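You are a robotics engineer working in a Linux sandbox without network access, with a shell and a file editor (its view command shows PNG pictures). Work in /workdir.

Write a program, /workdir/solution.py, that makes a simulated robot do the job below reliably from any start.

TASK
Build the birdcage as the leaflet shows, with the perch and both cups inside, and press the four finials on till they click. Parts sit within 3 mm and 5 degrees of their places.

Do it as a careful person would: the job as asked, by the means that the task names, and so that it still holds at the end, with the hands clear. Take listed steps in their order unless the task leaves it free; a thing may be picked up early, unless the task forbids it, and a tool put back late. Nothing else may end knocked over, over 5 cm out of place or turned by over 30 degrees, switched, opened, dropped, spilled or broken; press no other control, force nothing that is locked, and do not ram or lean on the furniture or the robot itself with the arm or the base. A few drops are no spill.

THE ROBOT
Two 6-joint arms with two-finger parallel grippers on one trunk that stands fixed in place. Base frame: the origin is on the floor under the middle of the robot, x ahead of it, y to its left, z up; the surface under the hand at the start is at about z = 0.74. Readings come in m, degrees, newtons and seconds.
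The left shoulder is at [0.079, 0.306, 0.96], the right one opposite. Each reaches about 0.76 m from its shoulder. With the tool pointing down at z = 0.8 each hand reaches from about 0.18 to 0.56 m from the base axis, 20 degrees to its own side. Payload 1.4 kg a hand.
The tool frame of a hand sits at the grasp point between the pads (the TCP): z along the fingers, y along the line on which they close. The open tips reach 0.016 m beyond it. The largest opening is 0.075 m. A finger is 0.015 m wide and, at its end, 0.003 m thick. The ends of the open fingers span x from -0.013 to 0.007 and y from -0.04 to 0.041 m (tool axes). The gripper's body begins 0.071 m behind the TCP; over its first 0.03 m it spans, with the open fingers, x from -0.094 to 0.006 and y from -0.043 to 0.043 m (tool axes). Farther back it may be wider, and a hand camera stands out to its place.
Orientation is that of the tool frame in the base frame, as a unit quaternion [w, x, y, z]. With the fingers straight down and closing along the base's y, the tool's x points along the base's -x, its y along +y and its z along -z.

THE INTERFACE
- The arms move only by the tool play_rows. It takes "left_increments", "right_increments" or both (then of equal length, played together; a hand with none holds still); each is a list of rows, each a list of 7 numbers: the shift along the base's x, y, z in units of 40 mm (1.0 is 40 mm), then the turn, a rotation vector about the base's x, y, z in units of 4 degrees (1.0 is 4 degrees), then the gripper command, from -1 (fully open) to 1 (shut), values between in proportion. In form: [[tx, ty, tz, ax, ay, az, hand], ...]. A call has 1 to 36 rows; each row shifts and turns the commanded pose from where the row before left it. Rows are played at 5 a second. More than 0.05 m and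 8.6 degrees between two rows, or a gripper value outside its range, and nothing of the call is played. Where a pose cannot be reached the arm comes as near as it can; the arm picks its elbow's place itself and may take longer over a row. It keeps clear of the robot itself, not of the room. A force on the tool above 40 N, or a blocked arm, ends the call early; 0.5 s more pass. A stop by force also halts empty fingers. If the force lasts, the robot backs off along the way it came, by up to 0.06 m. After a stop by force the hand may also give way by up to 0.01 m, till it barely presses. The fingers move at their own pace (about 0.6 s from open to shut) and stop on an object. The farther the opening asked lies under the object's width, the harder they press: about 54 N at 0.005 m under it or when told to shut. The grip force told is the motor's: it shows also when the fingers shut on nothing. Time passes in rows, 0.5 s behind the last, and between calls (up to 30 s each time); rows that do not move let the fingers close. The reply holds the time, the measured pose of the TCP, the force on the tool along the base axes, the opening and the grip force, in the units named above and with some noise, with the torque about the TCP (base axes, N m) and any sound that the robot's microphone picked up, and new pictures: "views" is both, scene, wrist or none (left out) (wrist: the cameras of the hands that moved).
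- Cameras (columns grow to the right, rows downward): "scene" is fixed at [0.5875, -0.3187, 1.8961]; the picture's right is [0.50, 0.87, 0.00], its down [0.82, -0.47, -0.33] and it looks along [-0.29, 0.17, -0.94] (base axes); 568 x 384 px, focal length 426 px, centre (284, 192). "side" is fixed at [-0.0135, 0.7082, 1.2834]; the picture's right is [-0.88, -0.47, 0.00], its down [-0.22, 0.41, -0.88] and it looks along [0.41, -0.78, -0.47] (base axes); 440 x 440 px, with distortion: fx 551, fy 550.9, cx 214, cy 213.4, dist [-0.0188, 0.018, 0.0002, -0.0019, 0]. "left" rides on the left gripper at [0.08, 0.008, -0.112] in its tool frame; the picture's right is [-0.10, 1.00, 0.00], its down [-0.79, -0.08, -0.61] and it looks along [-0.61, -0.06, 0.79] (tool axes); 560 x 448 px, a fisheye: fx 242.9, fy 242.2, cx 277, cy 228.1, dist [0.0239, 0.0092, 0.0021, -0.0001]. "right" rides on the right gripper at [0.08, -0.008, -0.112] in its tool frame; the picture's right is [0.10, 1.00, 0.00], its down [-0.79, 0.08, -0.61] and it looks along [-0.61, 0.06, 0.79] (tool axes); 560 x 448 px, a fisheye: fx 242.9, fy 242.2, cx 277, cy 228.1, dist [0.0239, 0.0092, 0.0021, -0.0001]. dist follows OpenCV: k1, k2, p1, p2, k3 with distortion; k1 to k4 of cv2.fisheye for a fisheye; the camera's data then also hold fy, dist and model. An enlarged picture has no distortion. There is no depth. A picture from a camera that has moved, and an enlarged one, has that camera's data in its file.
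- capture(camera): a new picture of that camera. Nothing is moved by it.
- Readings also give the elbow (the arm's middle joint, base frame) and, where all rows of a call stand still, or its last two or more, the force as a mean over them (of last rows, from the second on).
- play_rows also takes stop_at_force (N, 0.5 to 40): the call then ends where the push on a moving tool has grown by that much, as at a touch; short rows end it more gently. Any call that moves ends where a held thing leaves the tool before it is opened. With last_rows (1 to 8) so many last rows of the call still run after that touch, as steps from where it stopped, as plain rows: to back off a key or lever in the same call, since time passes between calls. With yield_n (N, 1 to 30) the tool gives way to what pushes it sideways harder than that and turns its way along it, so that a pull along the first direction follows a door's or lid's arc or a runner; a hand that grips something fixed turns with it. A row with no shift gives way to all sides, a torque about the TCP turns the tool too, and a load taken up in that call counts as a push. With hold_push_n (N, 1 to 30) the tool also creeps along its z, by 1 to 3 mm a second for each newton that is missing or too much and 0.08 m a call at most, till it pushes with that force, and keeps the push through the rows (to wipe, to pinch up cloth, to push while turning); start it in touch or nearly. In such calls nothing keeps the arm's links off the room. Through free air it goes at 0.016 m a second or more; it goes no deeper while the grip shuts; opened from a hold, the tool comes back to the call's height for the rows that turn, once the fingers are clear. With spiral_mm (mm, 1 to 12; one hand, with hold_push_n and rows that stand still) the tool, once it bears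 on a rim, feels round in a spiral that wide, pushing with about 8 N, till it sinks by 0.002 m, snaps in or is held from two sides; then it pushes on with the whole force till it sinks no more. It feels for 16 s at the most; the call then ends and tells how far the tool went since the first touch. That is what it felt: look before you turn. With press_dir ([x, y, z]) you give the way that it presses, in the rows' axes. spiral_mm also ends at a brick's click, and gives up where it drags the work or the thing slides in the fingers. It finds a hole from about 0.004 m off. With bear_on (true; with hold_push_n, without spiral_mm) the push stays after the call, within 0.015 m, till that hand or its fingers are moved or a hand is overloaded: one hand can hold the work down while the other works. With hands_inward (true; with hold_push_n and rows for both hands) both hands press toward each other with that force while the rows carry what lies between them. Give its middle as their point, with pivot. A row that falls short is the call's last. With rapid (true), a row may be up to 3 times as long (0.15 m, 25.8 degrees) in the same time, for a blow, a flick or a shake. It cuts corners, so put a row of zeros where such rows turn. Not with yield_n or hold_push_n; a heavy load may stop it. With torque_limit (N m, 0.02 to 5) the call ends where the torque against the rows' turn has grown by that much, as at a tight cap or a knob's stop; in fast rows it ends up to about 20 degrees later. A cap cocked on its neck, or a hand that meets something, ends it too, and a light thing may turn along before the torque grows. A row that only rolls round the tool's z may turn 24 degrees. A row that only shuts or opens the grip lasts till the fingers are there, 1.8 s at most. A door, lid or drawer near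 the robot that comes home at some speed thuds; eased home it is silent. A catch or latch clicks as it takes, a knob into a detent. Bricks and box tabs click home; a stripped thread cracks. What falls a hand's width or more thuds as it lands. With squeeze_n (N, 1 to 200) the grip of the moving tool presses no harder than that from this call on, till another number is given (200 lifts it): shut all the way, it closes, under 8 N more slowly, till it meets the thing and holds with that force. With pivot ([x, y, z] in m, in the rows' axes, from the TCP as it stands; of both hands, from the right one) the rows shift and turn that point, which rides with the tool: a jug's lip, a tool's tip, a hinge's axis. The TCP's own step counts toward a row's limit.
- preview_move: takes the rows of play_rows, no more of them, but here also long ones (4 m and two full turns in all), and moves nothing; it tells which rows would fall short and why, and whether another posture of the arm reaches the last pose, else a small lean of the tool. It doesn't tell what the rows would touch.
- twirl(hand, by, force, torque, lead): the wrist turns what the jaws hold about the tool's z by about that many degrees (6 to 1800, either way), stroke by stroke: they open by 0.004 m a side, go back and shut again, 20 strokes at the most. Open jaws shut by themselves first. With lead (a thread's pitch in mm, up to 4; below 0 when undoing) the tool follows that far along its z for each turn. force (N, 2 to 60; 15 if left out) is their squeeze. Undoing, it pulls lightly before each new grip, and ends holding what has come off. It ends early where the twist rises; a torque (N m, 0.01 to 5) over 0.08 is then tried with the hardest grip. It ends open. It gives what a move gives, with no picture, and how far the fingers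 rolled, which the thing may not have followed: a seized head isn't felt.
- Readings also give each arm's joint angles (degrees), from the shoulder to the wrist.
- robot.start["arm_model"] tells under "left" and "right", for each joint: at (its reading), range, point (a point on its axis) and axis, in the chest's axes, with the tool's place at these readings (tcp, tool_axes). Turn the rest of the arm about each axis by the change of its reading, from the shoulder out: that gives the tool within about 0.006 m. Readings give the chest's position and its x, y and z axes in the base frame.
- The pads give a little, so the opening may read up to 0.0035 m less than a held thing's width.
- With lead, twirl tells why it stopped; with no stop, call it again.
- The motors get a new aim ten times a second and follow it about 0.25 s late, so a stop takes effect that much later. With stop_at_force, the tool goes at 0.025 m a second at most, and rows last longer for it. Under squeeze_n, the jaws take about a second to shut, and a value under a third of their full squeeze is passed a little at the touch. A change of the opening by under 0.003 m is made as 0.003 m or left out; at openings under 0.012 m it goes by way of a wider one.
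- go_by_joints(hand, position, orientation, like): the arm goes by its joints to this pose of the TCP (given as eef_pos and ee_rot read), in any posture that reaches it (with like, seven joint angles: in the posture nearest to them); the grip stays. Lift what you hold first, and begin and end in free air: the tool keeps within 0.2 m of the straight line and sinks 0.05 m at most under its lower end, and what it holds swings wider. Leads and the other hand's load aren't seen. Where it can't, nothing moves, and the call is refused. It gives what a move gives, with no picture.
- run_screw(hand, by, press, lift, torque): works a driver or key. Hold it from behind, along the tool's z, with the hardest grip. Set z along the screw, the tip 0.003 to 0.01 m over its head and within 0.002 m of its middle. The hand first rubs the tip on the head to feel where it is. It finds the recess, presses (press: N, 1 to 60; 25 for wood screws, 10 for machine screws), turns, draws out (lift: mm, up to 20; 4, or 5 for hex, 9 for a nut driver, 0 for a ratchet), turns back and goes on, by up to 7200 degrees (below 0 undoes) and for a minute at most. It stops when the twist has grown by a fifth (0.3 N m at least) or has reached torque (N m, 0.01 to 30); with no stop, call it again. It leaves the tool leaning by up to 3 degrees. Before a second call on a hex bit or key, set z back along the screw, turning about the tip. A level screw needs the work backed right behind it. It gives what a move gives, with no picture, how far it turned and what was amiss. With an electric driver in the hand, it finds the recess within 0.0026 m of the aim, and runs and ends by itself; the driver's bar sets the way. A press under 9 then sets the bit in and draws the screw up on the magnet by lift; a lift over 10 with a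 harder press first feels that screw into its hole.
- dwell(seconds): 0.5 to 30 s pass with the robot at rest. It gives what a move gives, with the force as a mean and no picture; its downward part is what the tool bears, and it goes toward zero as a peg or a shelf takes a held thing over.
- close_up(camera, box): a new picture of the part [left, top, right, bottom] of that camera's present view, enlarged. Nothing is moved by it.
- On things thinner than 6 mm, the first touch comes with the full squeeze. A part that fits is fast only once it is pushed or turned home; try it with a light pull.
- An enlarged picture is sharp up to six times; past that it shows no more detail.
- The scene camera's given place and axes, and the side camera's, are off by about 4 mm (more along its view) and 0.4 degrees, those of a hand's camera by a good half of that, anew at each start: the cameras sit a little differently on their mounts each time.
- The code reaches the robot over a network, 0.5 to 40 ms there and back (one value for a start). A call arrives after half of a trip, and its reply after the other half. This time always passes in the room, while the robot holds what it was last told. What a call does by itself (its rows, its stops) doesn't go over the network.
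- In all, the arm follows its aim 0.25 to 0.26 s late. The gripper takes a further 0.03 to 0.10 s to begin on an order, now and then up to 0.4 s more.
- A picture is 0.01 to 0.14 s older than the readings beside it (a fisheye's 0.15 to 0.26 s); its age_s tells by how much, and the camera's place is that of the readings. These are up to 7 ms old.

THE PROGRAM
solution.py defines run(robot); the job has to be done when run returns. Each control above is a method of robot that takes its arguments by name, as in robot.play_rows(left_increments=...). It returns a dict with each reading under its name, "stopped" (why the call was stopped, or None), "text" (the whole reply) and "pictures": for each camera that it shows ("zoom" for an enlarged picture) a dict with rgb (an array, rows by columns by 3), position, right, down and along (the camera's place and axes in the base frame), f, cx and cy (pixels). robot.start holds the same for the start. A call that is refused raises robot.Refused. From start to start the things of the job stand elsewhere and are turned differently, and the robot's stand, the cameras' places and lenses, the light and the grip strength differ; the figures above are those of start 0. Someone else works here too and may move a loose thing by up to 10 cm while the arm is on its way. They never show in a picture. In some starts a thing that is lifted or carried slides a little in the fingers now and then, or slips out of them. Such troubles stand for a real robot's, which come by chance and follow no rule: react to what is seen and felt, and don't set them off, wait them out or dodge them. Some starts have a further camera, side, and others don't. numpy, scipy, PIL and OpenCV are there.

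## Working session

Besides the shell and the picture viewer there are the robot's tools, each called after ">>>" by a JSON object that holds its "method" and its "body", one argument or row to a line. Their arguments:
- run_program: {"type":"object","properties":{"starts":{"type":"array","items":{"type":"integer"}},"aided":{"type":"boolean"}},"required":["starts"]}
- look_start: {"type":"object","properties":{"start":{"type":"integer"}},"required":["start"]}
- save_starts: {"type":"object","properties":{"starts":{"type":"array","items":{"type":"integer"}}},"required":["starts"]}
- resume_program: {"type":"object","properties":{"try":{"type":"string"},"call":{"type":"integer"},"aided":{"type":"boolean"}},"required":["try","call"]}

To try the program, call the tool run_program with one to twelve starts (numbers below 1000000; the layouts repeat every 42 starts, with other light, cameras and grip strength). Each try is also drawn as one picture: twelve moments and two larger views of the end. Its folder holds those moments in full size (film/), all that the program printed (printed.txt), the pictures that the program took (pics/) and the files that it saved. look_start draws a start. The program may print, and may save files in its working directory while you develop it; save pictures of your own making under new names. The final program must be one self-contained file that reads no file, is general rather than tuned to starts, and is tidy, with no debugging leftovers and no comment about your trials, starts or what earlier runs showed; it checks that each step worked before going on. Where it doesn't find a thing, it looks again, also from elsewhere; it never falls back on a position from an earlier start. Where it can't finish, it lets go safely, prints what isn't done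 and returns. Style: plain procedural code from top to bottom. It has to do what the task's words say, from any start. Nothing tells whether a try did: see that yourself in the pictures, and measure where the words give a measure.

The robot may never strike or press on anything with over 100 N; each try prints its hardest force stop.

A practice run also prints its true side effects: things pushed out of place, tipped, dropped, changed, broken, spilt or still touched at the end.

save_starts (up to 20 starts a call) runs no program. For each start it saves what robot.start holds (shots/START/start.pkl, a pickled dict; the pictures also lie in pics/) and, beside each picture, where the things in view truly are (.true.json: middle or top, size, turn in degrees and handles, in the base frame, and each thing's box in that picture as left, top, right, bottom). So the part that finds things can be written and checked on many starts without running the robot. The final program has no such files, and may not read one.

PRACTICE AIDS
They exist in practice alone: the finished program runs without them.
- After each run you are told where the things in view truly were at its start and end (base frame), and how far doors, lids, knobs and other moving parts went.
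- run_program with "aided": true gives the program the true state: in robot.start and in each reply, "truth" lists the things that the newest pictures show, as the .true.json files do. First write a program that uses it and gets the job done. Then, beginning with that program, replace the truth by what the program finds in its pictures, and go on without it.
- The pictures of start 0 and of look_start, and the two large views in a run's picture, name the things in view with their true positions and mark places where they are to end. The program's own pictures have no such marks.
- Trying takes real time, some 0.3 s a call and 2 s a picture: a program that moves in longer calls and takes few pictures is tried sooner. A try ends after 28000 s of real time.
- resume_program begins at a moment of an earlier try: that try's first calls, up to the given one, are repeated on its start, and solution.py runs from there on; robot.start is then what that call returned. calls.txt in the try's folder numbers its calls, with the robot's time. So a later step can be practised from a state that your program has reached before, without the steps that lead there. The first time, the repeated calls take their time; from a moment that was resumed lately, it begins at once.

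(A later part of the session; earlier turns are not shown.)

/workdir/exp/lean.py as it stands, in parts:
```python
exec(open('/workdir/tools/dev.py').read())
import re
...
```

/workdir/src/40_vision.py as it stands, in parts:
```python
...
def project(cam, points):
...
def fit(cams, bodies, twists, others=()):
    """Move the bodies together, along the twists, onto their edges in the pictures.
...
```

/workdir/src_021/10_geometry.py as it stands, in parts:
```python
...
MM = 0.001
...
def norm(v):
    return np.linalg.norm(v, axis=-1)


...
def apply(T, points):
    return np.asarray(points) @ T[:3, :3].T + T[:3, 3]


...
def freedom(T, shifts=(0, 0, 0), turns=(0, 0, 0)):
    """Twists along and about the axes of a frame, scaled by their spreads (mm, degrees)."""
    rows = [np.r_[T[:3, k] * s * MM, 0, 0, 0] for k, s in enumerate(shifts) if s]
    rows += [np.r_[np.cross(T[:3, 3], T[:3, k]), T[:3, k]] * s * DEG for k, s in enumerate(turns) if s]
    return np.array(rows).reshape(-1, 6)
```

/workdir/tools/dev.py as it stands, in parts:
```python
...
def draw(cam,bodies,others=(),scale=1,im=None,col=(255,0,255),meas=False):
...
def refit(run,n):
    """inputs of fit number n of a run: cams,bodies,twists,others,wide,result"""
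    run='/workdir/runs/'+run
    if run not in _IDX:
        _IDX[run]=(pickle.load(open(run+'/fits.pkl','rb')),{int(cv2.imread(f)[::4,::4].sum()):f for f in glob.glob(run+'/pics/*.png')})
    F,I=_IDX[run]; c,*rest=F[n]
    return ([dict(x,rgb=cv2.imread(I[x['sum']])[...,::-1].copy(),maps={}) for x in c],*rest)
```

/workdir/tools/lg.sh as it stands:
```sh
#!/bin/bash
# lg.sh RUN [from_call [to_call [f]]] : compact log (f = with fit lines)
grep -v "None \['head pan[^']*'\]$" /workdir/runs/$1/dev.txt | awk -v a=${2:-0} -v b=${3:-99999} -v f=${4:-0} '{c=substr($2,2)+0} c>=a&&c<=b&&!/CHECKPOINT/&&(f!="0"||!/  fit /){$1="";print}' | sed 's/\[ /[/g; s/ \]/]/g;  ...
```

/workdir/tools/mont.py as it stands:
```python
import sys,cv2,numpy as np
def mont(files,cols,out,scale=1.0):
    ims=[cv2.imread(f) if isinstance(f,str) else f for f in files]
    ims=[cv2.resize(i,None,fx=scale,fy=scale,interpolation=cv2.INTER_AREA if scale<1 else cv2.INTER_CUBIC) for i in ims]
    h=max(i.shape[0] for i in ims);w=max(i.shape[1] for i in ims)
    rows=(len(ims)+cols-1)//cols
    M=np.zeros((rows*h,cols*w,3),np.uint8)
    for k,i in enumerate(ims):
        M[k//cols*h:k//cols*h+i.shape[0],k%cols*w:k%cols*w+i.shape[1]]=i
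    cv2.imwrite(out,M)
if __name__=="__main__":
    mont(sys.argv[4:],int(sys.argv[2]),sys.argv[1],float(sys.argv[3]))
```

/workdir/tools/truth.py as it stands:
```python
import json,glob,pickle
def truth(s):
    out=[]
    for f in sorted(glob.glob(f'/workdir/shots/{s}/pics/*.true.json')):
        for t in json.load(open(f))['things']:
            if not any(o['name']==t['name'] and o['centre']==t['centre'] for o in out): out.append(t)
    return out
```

View /workdir/my/a.png

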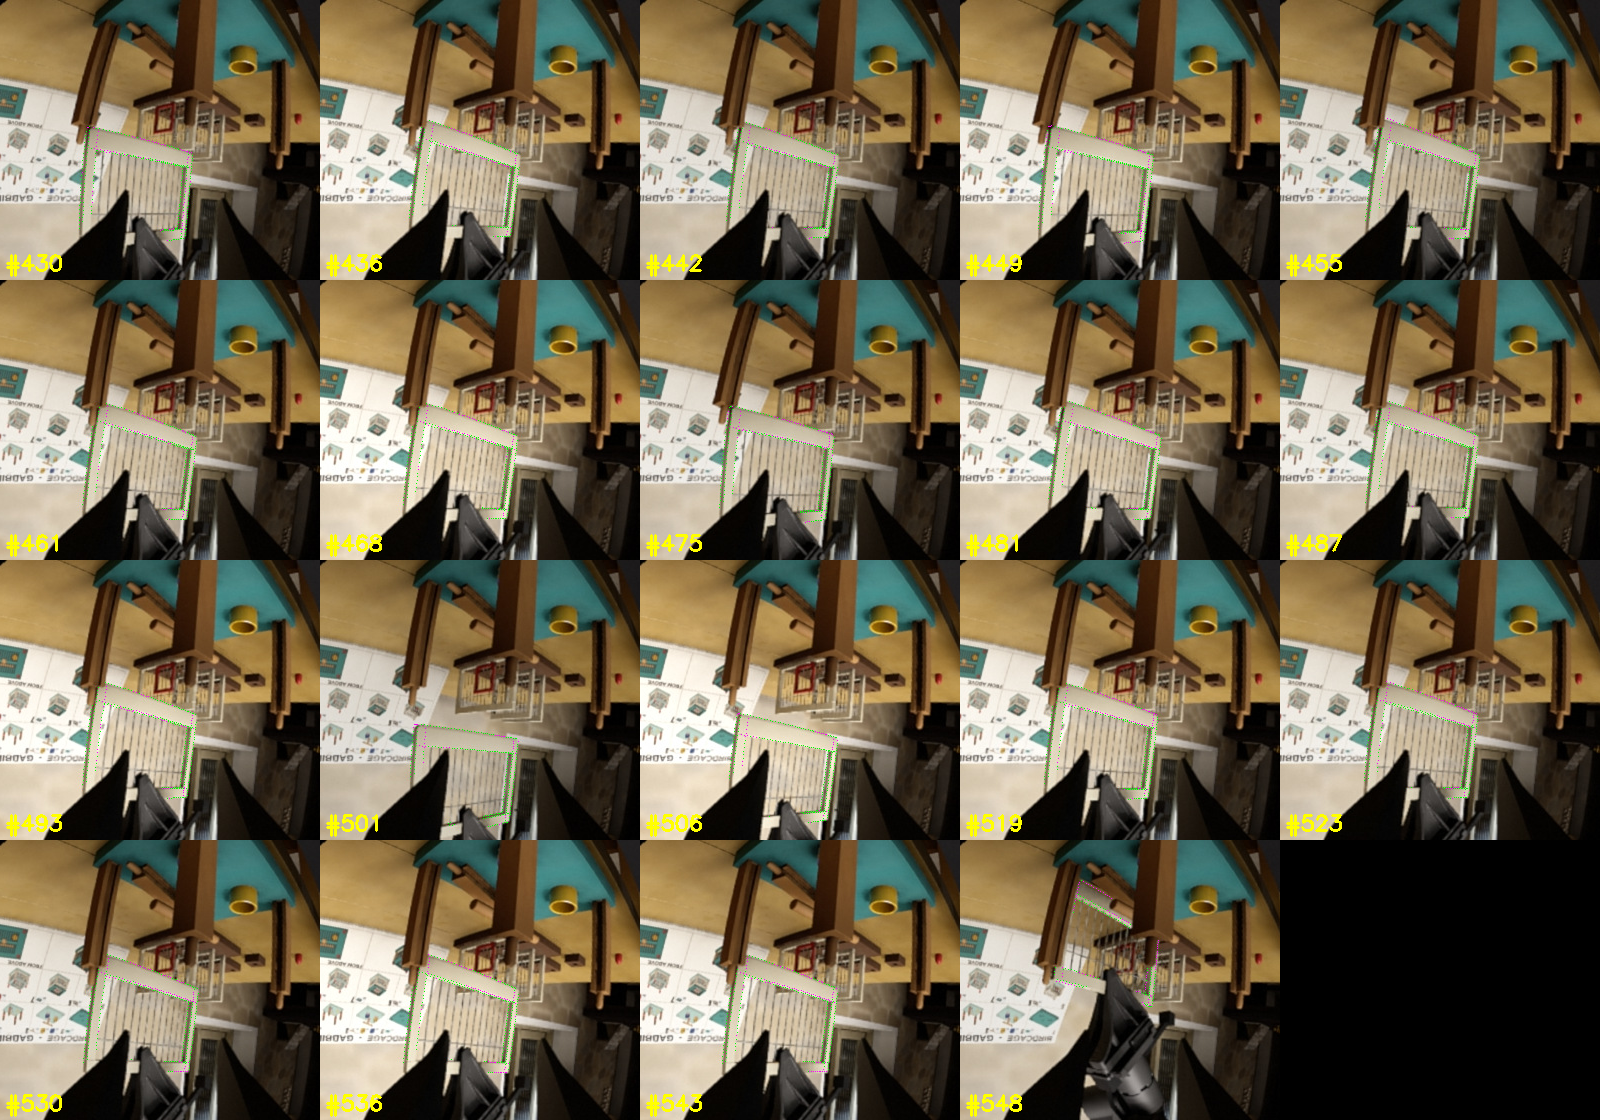

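```bash
cd /workdir; W=150 tools/lg.sh 022_start99 290 404 | head -50; python3 - <<'E'
import cv2,numpy as np,re,glob
r='runs/022_start99/'
L=[l.split() for l in open(r+'dev.txt') if ' fit ' in l and ('check_seat' in l or 'locate<see_cage' in l) and 290<=int(l.split()[1][1:])<=404]
seen={}
for l in L: seen[l[1]]=l
ims=[]
for l in list(seen.values())[-15:]:
    im=cv2.resize(cv2.imread(r+'f%04d.jpg'%int(l[3]))[0:448,0:560],None,fx=.6,fy=.6,interpolation=cv2.INTER_AREA); cv2.putText(im,l[1],(5,260),0,.7,(0,255,255),2); ims.append(im)
ims=ims[:15]+[np.zeros_like(ims[0])]*(15-len(ims))
cv2.imwrite('my/a.png',np.vstack([np.hstack(ims[i:i+5]) for i in range(0,15,5)]))
E
```

```text
#294 held .0192 [.7 0 -2]
#299 miss [-.07 .05 0] [-.1 0 8.9] [-.3 -.1 -.2] F [.4 .2 1.1]
#303 IN [-.1 -.4 -7.8] [-.2 -.2 -.2] F [.7 .6 0]
#307 LETGO post 1 [-.3 -.1 -.5] [-.1 .1 -.2] [2.3 -.4 11.4]
#311 SITS post 1
#311 TAKE post 2 left 3.94 [20 38 78 53 19 -70]>[-45 30 90 41 -14 42] to [368 -10 764]/90
#318 held .0192 [-2.7 -1.7 -1.2]
#324 miss [.52 1.03 0] [.5 1 8.5] [.2 -0 -.2] F [.3 .5 .4]
#330 miss [-.08 3.79 0] [-.3 1.7 -3.5] [.7 -0 -0] F [2.8 -2.2 8.6]
#333 IN [-.1 -2.7 -7.1] [-.1 -.1 -.1] F [1.7 -2.5 .6]
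#338 LETGO post 2 [-.8 -2.4 -3.3] [-.1 -.1 -.1] [2.8 -1.8 9.7]
#342 SITS post 2
#342 TAKE post 3 left 3.99 [14 46 64 51 -3 13]>[-39 -13 140 37 10 -40] to [237 169 764]/-90
#350 held .0192 [-5.5 -1.2 -2.3]
#355 miss [.38 -1.13 0] [.4 -1.1 7.4] [-.3 -.3 -.4] F [-.1 1.1 .5]
#360 IN [-.1 -0 -7.3] [-.1 0 .1] F [.2 -.3 2]
#365 LETGO post 3 [-.7 .4 .2] [-.1 .2 -0] [.4 .2 13.8]
#369 SITS post 3
#369 TAKE post 4 left 3.96 [21 45 67 45 -7 18]>[-21 11 116 41 -18 67] to [367 169 764]/-180
#376 held .0192 [-3.7 -1.2 -.3]
#378 SLID post 4 [-.6 -8.3 -16.1] [-4.3 .2 0]
#381 miss [3.09 1.19 0] [3.1 1.2 7.2] [.3 -.6 -.8] F [-.2 1.3 -.1]
#384 IN [-2.1 1.3 -6.8] [.2 .1 .2] F [-.1 .3 1.3]
#389 LETGO post 4 [-2.9 .9 -1.1] [.2 .2 .4] [.6 0 13.1]
#393 SITS post 4
#393 TAKE long panel left 3.57 [-5 17 120 -2 3 -5]>[-26 13 118 25 -35 56] to [367 80 764]/-90
#400 held .007 [0 .5 -1.8]
#402 WATCH True [63 -28 146 4 -13 12] eye [204 -228 198]
```

View /workdir/my/a.png

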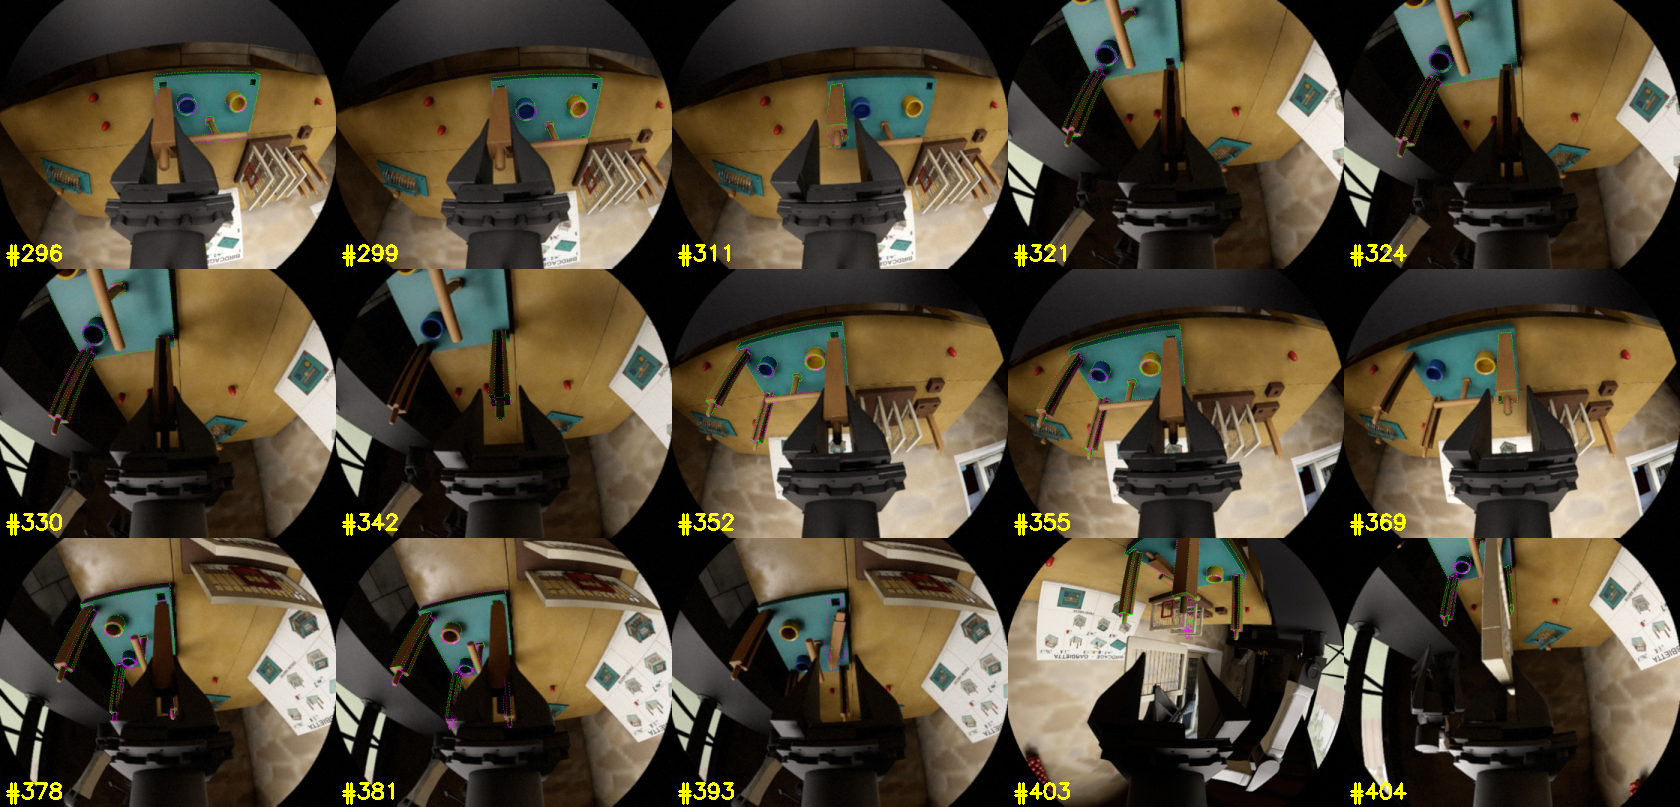

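```bash
cd /workdir; W=150 tools/lg.sh 022_start99 369 394 f | head -50; python3 - <<'E'
import cv2,numpy as np,re,glob
r='runs/022_start99/'
L=[l.split() for l in open(r+'dev.txt') if ' fit ' in l and 376<=int(l.split()[1][1:])<=393]
g=lambda n:cv2.imread(r+'f%04d.jpg'%n)
a=[l for l in L if l[1]=='#381'][-1]; b=[l for l in L if l[1]=='#393'][-1]
im=g(int(a[3])); im2=cv2.copyMakeBorder(g(int(b[3])),0,112,0,0,0)
cv2.imwrite('my/a.png',np.hstack([im,im2]))
E
```

```text
#369 fit 271 locate<see_cage ['floor'] x1 share .65 n 1460 [-.4 -.9 .6] [-.1 -0 -.2]
#369 fit 272 seen<check_seat ['post'] x1 share .88 n 164 [-0 .2 .2] [.1 -0 .2]
#369 SITS post 3
#369 TAKE post 4 left 3.96 [21 45 67 45 -7 18]>[-21 11 116 41 -18 67] to [367 169 764]/-180
#371 fit 273 locate<see ['post'] x1 share .62 n 1205 [2 1.5 1.2] [.5 -.3 -.5]
#373 fit 274 locate<see ['post'] x1 share .84 n 163 [-.8 -.6 .1] [-.1 .1 .1]
#376 held .0192 [-3.7 -1.2 -.3]
#378 fit 275 locate<see_cage ['floor'] x1 share .52 n 1290 [-.1 2.1 -.1] [0 .1 -.3]
#378 fit 276 locate<see_cage ['floor'] x1 share .52 n 1290 [-0 2.1 -0] [-0 .2 -.3]
#378 fit 277 locate<see_cage ['floor'] x1 share .52 n 1290 [-.1 2.1 -0] [-.1 .2 -.3]
#378 fit 278 locate<see_cage ['floor'] x1 share .52 n 1290 [-.1 2.1 -0] [-.1 .2 -.3]
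#378 fit 279 seen<see_load ['post'] x1 share .45 n 147 [-.5 -.3 -.2] [-.1 .2 .1]
#378 fit 280 seen<<genexpr> ['post'] x1 share .55 n 146 [-.3 -2 -.9] [.9 -.1 .3]
#378 fit 281 seen<<genexpr> ['post'] x1 share .63 n 156 [-.6 -8.3 -6.1] [-4.3 .2 0]
#378 fit 282 seen<<genexpr> ['post'] x1 share .60 n 158 [-.8 -11.4 -2.4] [-5.7 .3 -0]
#378 SLID post 4 [-.6 -8.3 -16.1] [-4.3 .2 0]
#381 fit 283 locate<see_cage ['floor'] x2 share .51 n 1418 [-.1 -.4 .9] [-.1 .1 .2]
#381 fit 284 locate<see_cage ['floor'] x2 share .50 n 1417 [-.1 -.4 1] [-.1 .2 .2]
#381 fit 285 locate<see_cage ['floor'] x2 share .51 n 1417 [-.1 -.4 1] [-.1 .2 .2]
#381 fit 286 locate<see_cage ['floor'] x2 share .50 n 1417 [-.1 -.4 1] [-.1 .2 .2]
#381 fit 287 seen<see_load ['post'] x2 share .48 n 225 [.7 1.3 .6] [.6 -.2 -.3]
#381 fit 288 seen<<genexpr> ['post'] x2 share .50 n 234 [-1 -1.1 -3.4] [-.8 .6 -1.2]
#381 fit 289 seen<<genexpr> ['post'] x2 share .53 n 208 [-1.5 -4.1 1.3] [-1.3 .7 -.1]
#381 fit 290 seen<<genexpr> ['post'] x2 share .54 n 197 [-1.2 -2.3 3.1] [-.1 .5 -.9]
#381 miss [3.09 1.19 0] [3.1 1.2 7.2] [.3 -.6 -.8] F [-.2 1.3 -.1]
#384 IN [-2.1 1.3 -6.8] [.2 .1 .2] F [-.1 .3 1.3]
#389 LETGO post 4 [-2.9 .9 -1.1] [.2 .2 .4] [.6 0 13.1]
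#393 fit 291 locate<see_cage ['floor'] x1 share .50 n 1394 [-0 .3 .2] [0 0 0]
#393 fit 292 locate<see_cage ['floor'] x1 share .50 n 1393 [0 .4 .3] [.1 0 -0]
#393 fit 293 locate<see_cage ['floor'] x1 share .50 n 1393 [.1 .5 .4] [.1 .1 -0]
#393 fit 294 locate<see_cage ['floor'] x1 share .50 n 1396 [-.1 .3 .2] [.1 0 .1]
#393 fit 295 seen<check_seat ['post'] x1 share .12 n 151 [-1.1 .1 -.5] [-.1 -.4 .1]
#393 fit 296 seen<<genexpr> ['post'] x1 share .25 n 151 [8.1 -26.4 10.1] [-15.4 -4.8 -.1]
#393 fit 297 seen<<genexpr> ['post'] x1 share .29 n 200 [12.3 -24.4 11.1] [-15.2 -4.8 10.3]
#393 fit 298 seen<<genexpr> ['post'] x1 share .23 n 171 [9.4 -26 10.5] [-15.1 -5.2 2.4]
#393 SITS post 4
#393 TAKE long panel left 3.57 [-5 17 120 -2 3 -5]>[-26 13 118 25 -35 56] to [367 80 764]/-90
```

View /workdir/my/a.png

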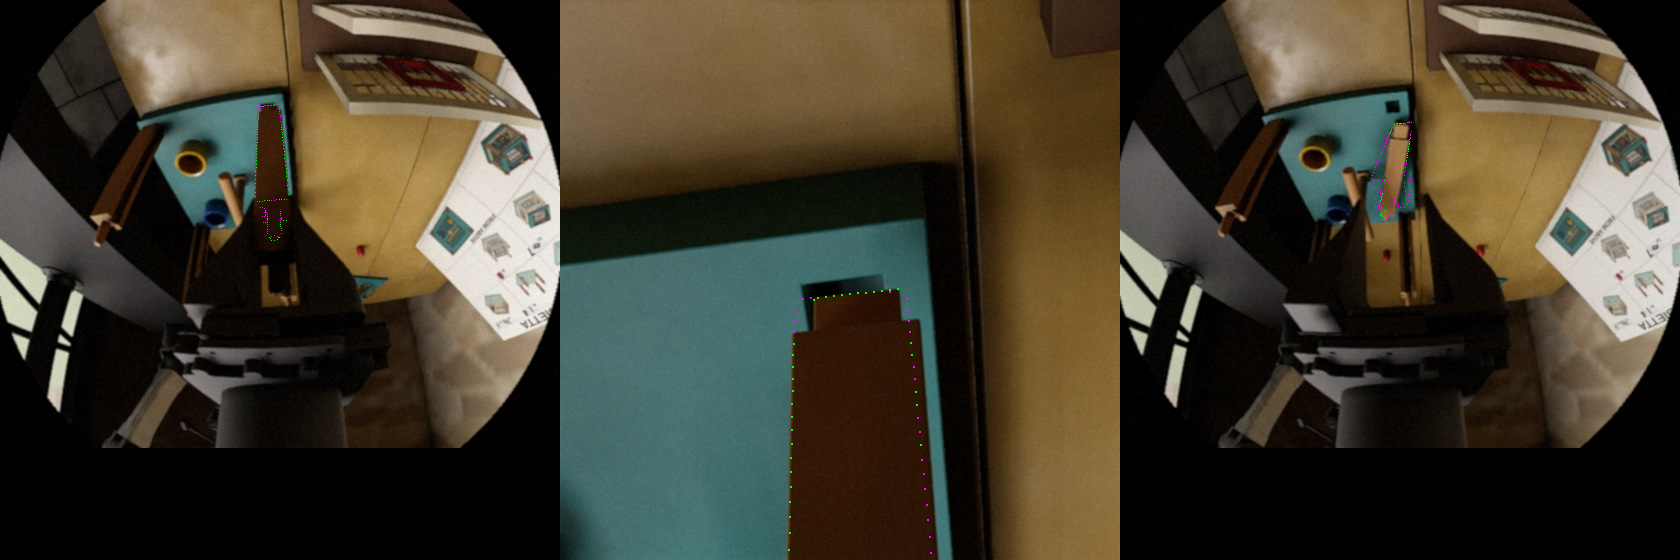

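```bash
cd /workdir
for r in 019_start20 019_start3 022_start102 022_start97; do echo == $r; W=120 tools/lg.sh $r | awk '/TAKE/{if(n>6)printf "%s",b; b="";n=0;p=($0~/panel/)} p{b=b $0 "\n"; if($0~/miss/)n++} END{if(n>6)printf "%s",b}' | grep -v "LETGO\|SITS\|held"; done
```

```text
== 019_start20
#491 TAKE short panel 2 left 3.39 [1 20 121 -5 -2 3]>[-29 26 102 26 -40 54] to [409 21 764]/-90
#501 WATCH True [56 -15 118 37 -16 21] eye [137 -265 269]
#508 miss [.11 1.3 0] ['post 2'] [0 1.3 28.7] [-.1 .3 -.1] F [-3.5 1.4 -2.3]
#521 SLID short panel 2 [5.8 1.9 -3.6] [.4 -2.1 1]
#521 miss [6.09 2.31 -0] ['post 2'] [6 2.4 -11.1] [.4 -1.9 1] F [5.1 -1.7 2.2]
#528 miss [.71 .4 -0] ['post 2'] [2.1 -.7 -2.5] [-.9 .4 .6] F [2.1 -.1 3]
#535 miss [-1.99 .35 -0] ['post 2'] [-0 -6.2 -1.6] [-1.4 .1 -1.1] F [.9 -.1 5.1]
#542 miss [1.51 -9.51 -0] ['post 2'] [1.5 -9.5 -1.3] [-2.2 -0 -.6] F [2 -.5 8]
#547 SLID short panel 2 [-3.1 .6 1.6] [-.2 .9 -.8]
#547 miss [-8.51 4.55 -0] ['post 2'] [-8.5 4.5 -7] [-.3 1.7 -1.1] F [-5.2 1.4 -3.4]
#553 miss [1.46 1.09 -0] ['post 2'] [2 1.2 -7] [-.1 -0 -.2] F [.4 -.4 .1]
#553 IN [2 1.2 -7] [-.1 -0 -.2] F [.4 -.4 .1]
#557 miss [2.69 2.98 0] ['post 3'] [2.3 2.9 2.4] [.5 -.1 -.1] F [.4 -.4 .1]
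#564 miss [.61 .43 -0] ['post 3'] [.5 .6 -6.7] [-.1 .2 .4] F [3.1 -1.4 -.1]
#564 IN [.5 .6 -6.7] [-.1 .2 .4] F [3.1 -1.4 -.1]
#573 SLID short panel 2 [-1.2 3.7 2.3] [1.2 .3 .3]
#573 miss [.46 .56 -0] [.5 .6 -.5] [-0 0 .5] F [-1.6 3.9 8.6]
== 019_start3
#534 TAKE short panel 2 left 2.88 [-23 21 121 -12 17 -15]>[-40 37 88 14 -36 38] to [413 -99 764]/-90
#544 WATCH True [19 -32 129 41 20 -17] eye [187 -224 266]
#551 miss [.41 -.04 0] ['post 2'] [.3 0 27.3] [0 -.4 .4] F [-3.6 2.1 -2.9]
#563 miss [-1.68 -6.01 0] ['post 2'] [-1.6 -7.5 .5] [-1.6 -.4 -.5] F [-1.2 .6 .7]
#569 miss [-.61 4.45 -0] ['post 2'] [-.6 4.2 -8.1] [-.4 .4 -.4] F [2.3 -2.3 2.7]
#576 miss [.86 2.9 -0] ['post 2'] [.8 2.9 -6.8] [.3 .2 .1] F [2.5 -1.5 1.3]
#583 miss [.6 1.32 -0] ['post 2'] [.6 1.3 -7.4] [.3 .1 .1] F [2.3 -1.7 .6]
#583 IN [.6 1.3 -7.4] [.3 .1 .1] F [2.3 -1.7 .6]
#587 miss [-.27 3.19 0] ['post 3'] [-.2 3.1 2.6] [.5 .2 .4] F [2.3 -1.7 .6]
#594 miss [.64 1.54 -0] ['post 3'] [.6 1.5 -7.8] [.5 .6 .1] F [3.7 -2.3 .3]
#594 IN [.6 1.5 -7.8] [.5 .6 .1] F [3.7 -2.3 .3]
#604 SLID short panel 2 [-1.7 3.6 3.2] [1.3 1 .5]
#604 miss [-.14 -.74 -0] [-.1 -.7 -.4] [-0 .8 .3] F [-3.2 5.1 9.3]
== 022_start102
#511 TAKE short panel 1 left 3.40 [-13 24 111 7 9 -8]>[-61 18 111 30 34 -52] to [300 -9 764]/-0
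#521 WATCH True [4 -34 133 53 54 -58] eye [-81 -302 236]
#528 miss [-1.43 -1.22 0] ['post 2'] [-1.4 -1.2 28] [-.4 0 .1] F [.1 -1.4 .2]
#541 miss [9.82 2.31 0] ['post 2'] [10.7 2.3 1] [-.2 -2.1 .4] F [.5 -3.5 7.1]
#547 miss [-4.34 2.55 -0] ['post 2'] [-4.3 2.6 -6.8] [0 -.4 .3] F [.7 .4 .3]
#553 miss [-4.51 -.68 -0] ['post 2'] [-4.2 -.6 -7] [-.1 .4 .2] F [1.9 -2.4 -.2]
#559 miss [.13 .34 -0] ['post 2'] [0 .4 -7.4] [-.1 .2 .4] F [-1.1 1.4 -1.4]
#559 IN [0 .4 -7.4] [-.1 .2 .4] F [-1.1 1.4 -1.4]
#563 miss [-.88 -.09 0] ['post 1'] [-.9 -.2 1.7] [-.1 0 .4] F [-1.1 1.4 -1.4]
#570 miss [.49 .29 -0] ['post 1'] [.5 .1 -6.2] [-.2 0 .4] F [1.9 -4 1.9]
#570 IN [.5 .1 -6.2] [-.2 0 .4] F [1.9 -4 1.9]
#577 miss [.63 -.06 0] [.6 -.1 .1] [.2 -.2 -.3] F [-3.2 -1.3 8.5]
== 022_start97
#510 TAKE short panel 1 left 3.41 [-28 5 134 1 17 -24]>[-41 33 88 25 -30 40] to [410 -63 764]/-90
#520 WATCH True [31 -33 130 38 10 -11] eye [185 -221 270]
#527 miss [4.61 1.05 0] ['post 3'] [5.1 1.4 26.3] [.1 -1 .3] F [-4.4 3.2 -3.3]
#539 SLID short panel 1 [-2.1 -2.6 1.7] [.1 .1 -1]
#539 miss [-5.77 -6.01 0] ['post 3'] [-5.8 -6.3 1] [-1.1 -.3 -1.4] F [3 -2.5 5.9]
#546 SLID short panel 1 [7.4 5.1 -6.1] [1 -1.7 1.5]
#546 miss [7.69 10.38 -0] ['post 3'] [8 10.5 -12.5] [.9 -1.7 1.5] F [5.8 -4.4 2.9]
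#546 TROUBLE the short panel 1 does not go in
#549 WATCH True [61 -24 123 44 -31 35] eye [74 -290 268]
#551 SLID short panel 1 [-2.5 -3.3 3.7] [-0 .1 -.4]
#556 SLID short panel 1 [-4.7 -2.1 4.2] [-1 1.5 -.9]
#556 miss [-7.82 -1.34 0] ['post 3'] [-7.8 -1.3 30] [-1 1.6 -1.2] F [5.2 -2.8 2.9]
#569 SLID short panel 1 [2.4 -.5 -2.1] [-.1 -.6 .1]
#569 miss [3.83 1.69 -0] ['post 3'] [3.8 1.7 -8.4] [-.2 -.3 .5] F [2.4 -2.6 1.3]
#576 miss [2.13 4.77 -0] ['post 3'] [2.4 4.1 -8.6] [.1 -0 .5] F [3.3 -2.3 2]
#583 SLID short panel 1 [-4 .4 2.3] [.2 1.1 -.2]
#583 miss [-2.9 -7.6 0] ['post 3'] [-2.9 -8.7 .9] [-1.3 .8 -.7] F [4.6 -4.3 6.6]
#590 miss [-3.14 3.72 -0] ['post 3'] [-3.2 3.3 -7.8] [-.5 .6 -.9] F [2.8 -1.7 .2]
#596 miss [1.11 2.08 -0] ['post 3'] [.9 2.1 -7.8] [.3 -.2 .1] F [3.3 -2.2 2.3]
#596 IN [.9 2.1 -7.8] [.3 -.2 .1] F [3.3 -2.2 2.3]
#600 miss [-.24 2.94 0] ['post 4'] [-.1 3.1 2.2] [.7 -.5 -.4] F [3.3 -2.2 2.3]
#607 miss [1.4 -.66 -0] ['post 4'] [1.5 -.7 -5.1] [-.1 -.1 .6] F [1.6 -2.6 .3]
#607 IN [1.5 -.7 -5.1] [-.1 -.1 .6] F [1.6 -2.6 .3]
#616 SLID short panel 1 [.8 3.8 1.3] [1.4 .4 .5]
#616 miss [.85 .52 0] [.9 .5 .1] [-0 .5 .3] F [-1.6 1.4 8.6]
```

```bash
cd /workdir; W=130 tools/lg.sh 022_start97 374 392 f; echo; W=130 tools/lg.sh 022_start99 672 706 f; echo; W=130 tools/lg.sh 022_start97 527 547 f | grep -v "genexpr"; echo; cat runs/0{17,19,21,22}_*/dev.txt | grep "seen<check_seat" | awk '{k=$6 $7; gsub(/x[0-9]/,"",k); for(i=1;i<=NF;i++) if($i=="share") a[k]=a[k] " " substr($(i+1),3)} END{for(k in a) print k, a[k]}'
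```

```text
#377 fit 308 locate<see_cage ['floor'] x1 share .64 n 1006 [1.5 1.6 .3] [-.1 0 .2]
#377 fit 309 seen<check_seat ['post'] x1 share .75 n 194 [0 -.9 -.1] [-.5 -0 0]
#377 SITS post 2
#377 TAKE post 4 left 3.60 [-4 26 98 54 29 -95]>[-49 50 57 44 -20 36] to [409 -127 764]/90
#379 fit 310 locate<see ['post'] x1 share .70 n 401 [-2 0 -1.8] [.2 .3 -.1]
#381 fit 311 locate<see ['post'] x1 share .31 n 95 [1 1.2 .7] [0 -0 .4]
#381 fit 312 locate<see ['post'] x1 share .30 n 95 [.9 1.4 .7] [-0 0 .5]
#381 fit 313 locate<see ['post'] x1 share .30 n 96 [.8 1.2 .8] [-.1 0 .6]
#381 fit 314 locate<see ['post'] x1 share .30 n 95 [.9 1.3 .8] [-0 0 .6]
#381 TROUBLE the post 4 is not where it was
#384 fit 315 examine<forget_moved ['roof'] x1 share .93 n 464 [-0 1.6 3.5] [0 0 -.2]
#385 fit 316 examine<forget_moved ['finial'] x1 share .78 n 78 [-3.1 -1.7 -1.2] [0 0 -.3]
#386 fit 317 examine<forget_moved ['finial'] x1 share .73 n 80 [-1.3 -.5 -2.1] [0 0 -.3]
#387 fit 318 examine<forget_moved ['finial'] x1 share .66 n 78 [-1.1 -1.2 -1] [0 0 -.1]
#388 fit 319 examine<forget_moved ['finial'] x1 share .74 n 78 [.8 -3.7 -3.9] [0 0 1.5]
#389 fit 320 examine<spot ['rack'] x1 share .81 n 1595 [-1.6 3.2 -1.4] [0 0 -.3]
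#389 TAKE post 3 left 3.22 [-12 30 93 61 28 -105]>[-49 50 58 43 -20 36] to [409 -127 764]/90
#391 fit 321 locate<see ['post'] x1 share .69 n 709 [-2.5 3.5 -.4] [.1 .2 -0]

#673 fit 667 locate<set_down ['rack'] x1 share .54 n 621 [-.2 -.9 -.1] [.2 -.1 .3]
#673 fit 668 locate<set_down ['rack'] x1 share .54 n 621 [-.2 -.8 -.1] [.2 -.2 .3]
#673 fit 669 locate<set_down ['rack'] x1 share .54 n 624 [-.2 -.8 -.1] [.2 -.2 .3]
#673 fit 670 locate<set_down ['rack'] x1 share .54 n 621 [-.2 -.8 -.1] [.2 -.2 .3]
#673 fit 671 seen<see_load ['long panel'] x1 share .57 n 196 [2.1 -1.4 -.8] [-.1 -1.1 .2]
#673 fit 672 seen<<genexpr> ['long panel'] x1 share .59 n 197 [1.8 -1.4 1] [-0 -.9 .1]
#673 fit 673 seen<<genexpr> ['long panel'] x1 share .49 n 181 [7.6 -2.7 -1] [-1 -3.7 .5]
#673 fit 674 seen<<genexpr> ['long panel'] x1 share .45 n 168 [9.9 -3.7 1.5] [-1.4 -4.4 .5]
#675 LETGO long panel [1.1 -.3 2.3] [0 -.3 -.2] [-5.5 .3 7.2]
#679 fit 675 locate<see ['long panel'] x1 share .34 n 85 [2.1 .4 0] [-0 0 -2.4]
#679 fit 676 locate<see ['long panel'] x1 share .35 n 87 [5.2 .2 -.2] [-0 -0 -2.4]
#679 fit 677 locate<see ['long panel'] x1 share .40 n 89 [8.2 -.3 -.6] [-0 -.1 -2.1]
#679 fit 678 locate<see ['long panel'] x1 share .34 n 87 [6.4 0 -.7] [-0 -.1 -2.4]
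#679 TROUBLE the long panel is not where it was
#683 fit 679 examine<forget_moved ['roof'] x1 share .88 n 467 [.3 -0 -1.9] [0 0 .2]
#684 fit 680 examine<forget_moved ['finial'] x1 share .82 n 79 [2.6 3.1 -2.8] [0 0 1.6]
#685 fit 681 examine<forget_moved ['finial'] x1 share .88 n 79 [7.8 -2.4 -1] [0 0 .7]
#686 fit 682 examine<forget_moved ['finial'] x1 share .80 n 94 [2.7 -3.5 -2.7] [0 0 -.3]
#687 fit 683 examine<forget_moved ['finial'] x1 share .41 n 78 [7.3 -1.9 -0] [0 0 -.2]
#688 fit 684 examine<spot ['rack'] x1 share .77 n 1203 [.8 .2 -3.7] [0 0 -0]
#688 TAKE long panel left 2.90 [-6 18 119 -1 4 -6]>[-27 12 119 24 -35 55] to [368 79 764]/-90
#690 fit 685 locate<see ['long panel'] x1 share .62 n 1158 [-.5 1.3 -.1] [-0 -.1 .1]
#692 fit 686 locate<see ['long panel'] x1 share .37 n 146 [.5 1.3 .1] [0 0 -.5]
#692 fit 687 locate<see ['long panel'] x1 share .40 n 146 [-1.5 1.1 -.2] [0 -0 -.2]
#692 fit 688 locate<see ['long panel'] x1 share .28 n 140 [-11.8 -.1 -1.9] [.2 -.1 -1.8]
#692 fit 689 locate<see ['long panel'] x1 share .40 n 146 [-1.6 1.1 -.2] [0 -0 -.2]
#692 TROUBLE the long panel is not where it was
#696 fit 690 examine<forget_moved ['roof'] x1 share .88 n 467 [.3 0 -1.8] [0 0 .2]
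#697 fit 691 examine<forget_moved ['finial'] x1 share .81 n 79 [2.6 3.1 -2.8] [0 0 1.6]
#698 fit 692 examine<forget_moved ['finial'] x1 share .89 n 79 [7.8 -2.4 -.8] [0 0 .5]
#699 fit 693 examine<forget_moved ['finial'] x1 share .79 n 94 [2.7 -3.5 -2.7] [0 0 -.3]
#700 fit 694 examine<forget_moved ['finial'] x1 share .41 n 78 [7.3 -1.8 -.2] [0 0 -.3]
#701 fit 695 examine<spot ['rack'] x1 share .77 n 1203 [.8 .2 -3.7] [0 0 -0]
#701 TAKE long panel left 2.45 [-5 33 88 39 2 -6]>[-36 21 102 44 -12 52] to [368 79 764]/-90
#703 fit 696 locate<see ['long panel'] x1 share .62 n 1290 [-1 1.9 -.3] [.1 -0 .2]
#705 fit 697 locate<see ['long panel'] x1 share .39 n 164 [-.5 -.3 -0] [0 -0 -0]
#705 fit 698 locate<see ['long panel'] x1 share .35 n 163 [.4 -2.6 .2] [-.1 -0 -3.6]
#705 fit 699 locate<see ['long panel'] x1 share .34 n 168 [3.4 -3 -.9] [-.1 .2 -3.8]
#705 fit 700 locate<see ['long panel'] x1 share .33 n 163 [.4 -2.8 .3] [-.1 -0 -3.7]
#705 TROUBLE the long panel is not where it was

#527 fit 440 locate<see_cage ['floor'] x2 share .53 n 1002 [-.3 -1.1 1] [-0 .3 .1]
#527 fit 441 locate<see_cage ['floor'] x2 share .53 n 1002 [-.4 -1.1 .9] [-0 .4 0]
#527 fit 442 locate<see_cage ['floor'] x2 share .53 n 1004 [-.4 -1.2 .8] [-0 .4 -0]
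#527 fit 443 locate<see_cage ['floor'] x2 share .53 n 1003 [-.4 -1.2 .9] [-0 .4 -0]
#527 fit 444 seen<see_load ['short panel'] x2 share .68 n 276 [2.4 1.3 -.4] [.5 -.6 .1]
#527 fit 448 miss<g ['post'] x2 share .84 n 421 [.1 .1 -.2] [-.1 .2 1.1]
#527 miss [4.61 1.05 0] ['post 3'] [5.1 1.4 26.3] [.1 -1 .3] F [-4.4 3.2 -3.3]
#537 fit 449 locate<see_cage ['floor'] x2 share .58 n 1874 [.1 -.1 0] [-0 0 -0]
#537 fit 450 locate<see_cage ['floor'] x2 share .58 n 1873 [.1 -0 -0] [-0 0 -0]
#537 fit 451 locate<see_cage ['floor'] x2 share .42 n 1881 [-1.2 -4.6 2.2] [.7 .1 -.3]
#537 fit 452 locate<see_cage ['floor'] x2 share .58 n 1881 [-0 -.2 .1] [0 0 -.1]
#539 fit 453 locate<see_cage ['floor'] x2 share .56 n 1024 [0 .6 1.2] [.2 .2 .1]
#539 fit 454 locate<see_cage ['floor'] x2 share .56 n 1020 [.2 .9 1.7] [.2 .1 .1]
#539 fit 455 locate<see_cage ['floor'] x2 share .56 n 1020 [.2 .9 1.8] [.2 .1 .1]
#539 fit 456 locate<see_cage ['floor'] x2 share .56 n 1020 [.2 .9 1.7] [.2 .1 .1]
#539 fit 457 seen<see_load ['short panel'] x4 share .55 n 512 [-2.1 -2.6 1.7] [.1 .1 -1]
#539 SLID short panel 1 [-2.1 -2.6 1.7] [.1 .1 -1]
#539 fit 461 miss<g ['post'] x4 share .44 n 578 [.2 -.3 .4] [0 -.1 .4]
#539 miss [-5.77 -6.01 0] ['post 3'] [-5.8 -6.3 1] [-1.1 -.3 -1.4] F [3 -2.5 5.9]
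#544 fit 462 locate<see_cage ['floor'] x2 share .68 n 1881 [-.2 -.2 .5] [.1 0 -0]
#546 fit 463 locate<see_cage ['floor'] x2 share .52 n 1082 [1.2 .7 -.2] [.1 -.1 .1]
#546 fit 464 locate<see_cage ['floor'] x2 share .52 n 1080 [1.2 .8 -.1] [.1 -.1 .1]
#546 fit 465 locate<see_cage ['floor'] x2 share .53 n 1076 [1.2 .9 .1] [0 -.1 .2]
#546 fit 466 locate<see_cage ['floor'] x2 share .53 n 1076 [1.2 .9 0] [.1 -.1 .2]
#546 fit 467 seen<see_load ['short panel'] x2 share .66 n 345 [3.3 2.2 -3.4] [.5 -.5 .8]
#546 SLID short panel 1 [7.4 5.1 -6.1] [1 -1.7 1.5]
#546 fit 471 miss<g ['post'] x2 share .83 n 428 [.2 -.1 -.2] [-.1 .1 1]
#546 miss [7.69 10.38 -0] ['post 3'] [8 10.5 -12.5] [.9 -1.7 1.5] F [5.8 -4.4 2.9]
#546 TROUBLE the short panel 1 does not go in

['perch']  74 87 87 74
['roof']  84 67
['longpanel']  80 45
['seedcup']  54 66 55 50
['watercup']  75 75 67 39
['post']  82 77 78 83 88 75 70 64 65 81 69 71 88 12
['doorpanel']  66 52
['shortpanel']  52 59 72 69 52
['finial']  94 96 64 57 81 79 92 70 93 79 92 85
```

```bash
cd /workdir; W=130 tools/lg.sh 022_start98 508 513 f | cut -c1-100; cat > /tmp/tip.py <<'E'
exec(open('/workdir/tools/dev.py').read())
def cases(run,kinds=("['post']","['perch']")):
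    for l in open(f'/workdir/runs/{run}/dev.txt'):
        w=l.split()
        if len(w)>7 and w[2]=='fit' and w[4]=='seen<see_load' and w[5] in kinds and w[6]=='x2': yield w[1],int(w[3])
def tipfit(cam,part,T,others,R=0.024,sp=1.5):
    point=np.array([0,0,part['edges'][:,2].min()])
    tip=dict(part,edges=part['edges'][norm(part['edges'][:,:3]-point)<R],turned=part['turned'][:0])
    f=fit([cam],[(tip,T)],freedom(np.eye(4),(sp,sp,0)),[]); return f,tip,point
if __name__=='__main__':
  ims=[]
  for run in sys.argv[1:]:
    for k,(c,n) in enumerate(cases(run)):
        if len(ims)>=40: break
        cams,bodies,tw,others,_,f=refit(run,n); part,T=bodies[0]; T=f['move']@T
        g,tip,point=tipfit(cams[1],part,T,others)
        d=(apply(g['move']@T,point)-apply(T,point))/MM
        im=draw(cams[1],[(tip,T)],col=(0,0,255),scale=1); im=draw(cams[1],[(tip,g['move']@T)],im=im,col=(0,255,0))
        p=project(cams[1],apply(T,point)).astype(int).clip(100,460)
        im=cv2.convertScaleAbs(im[p[1]-70:p[1]+100,p[0]-100:p[0]+100],alpha=1.6); cv2.putText(im,'%s%s %.1f %.1f s%.2f'%(run[-2:],c,d[0],d[1],g['share']),(2,12),0,.42,(255,255,255),1); ims.append(im)
  ims+=[np.zeros_like(ims[0])]*(-len(ims)%8)
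  cv2.imwrite('/workdir/my/a.png',np.vstack([np.hstack(ims[i:i+8]) for i in range(0,len(ims),8)]))
E
python3 /tmp/tip.py 022_start99 022_start102 022_start98
```

```text
#508 fit 445 examine<spot ['rack'] x1 share .79 n 2491 [2.4 .6 -11] [0 0 .4]
#508 TAKE post 2 left 1.55 [-16 37 85 74 38 -108]>[-47 57 50 43 -27 37] to [411 -161 764]/90
#510 fit 446 locate<see ['post'] x1 share .56 n 771 [-.5 3.5 -.4] [0 -0 -0]
#510 fit 447 locate<see ['post'] x1 share .56 n 771 [-.5 3.5 -.4] [0 -0 0]
#510 fit 448 locate<see ['post'] x1 share .56 n 771 [-.5 3.6 -.5] [0 -0 0]
#510 fit 449 locate<see ['post'] x1 share .56 n 771 [-.5 3.6 -.4] [0 -0 0]
#512 fit 450 locate<see ['post'] x1 share .17 n 196 [-.3 -.4 -.2] [-0 0 -.6]
#512 fit 451 locate<see ['post'] x1 share .18 n 184 [-.2 -.3 -.3] [-0 0 -1.4]
#512 fit 452 locate<see ['post'] x1 share .17 n 231 [1 -2.2 -.6] [-0 .1 -8.2]
#512 fit 453 locate<see ['post'] x1 share .18 n 184 [-.2 -1.3 -.7] [-0 0 -1.9]
#512 TROUBLE the post 2 is not where it was
```

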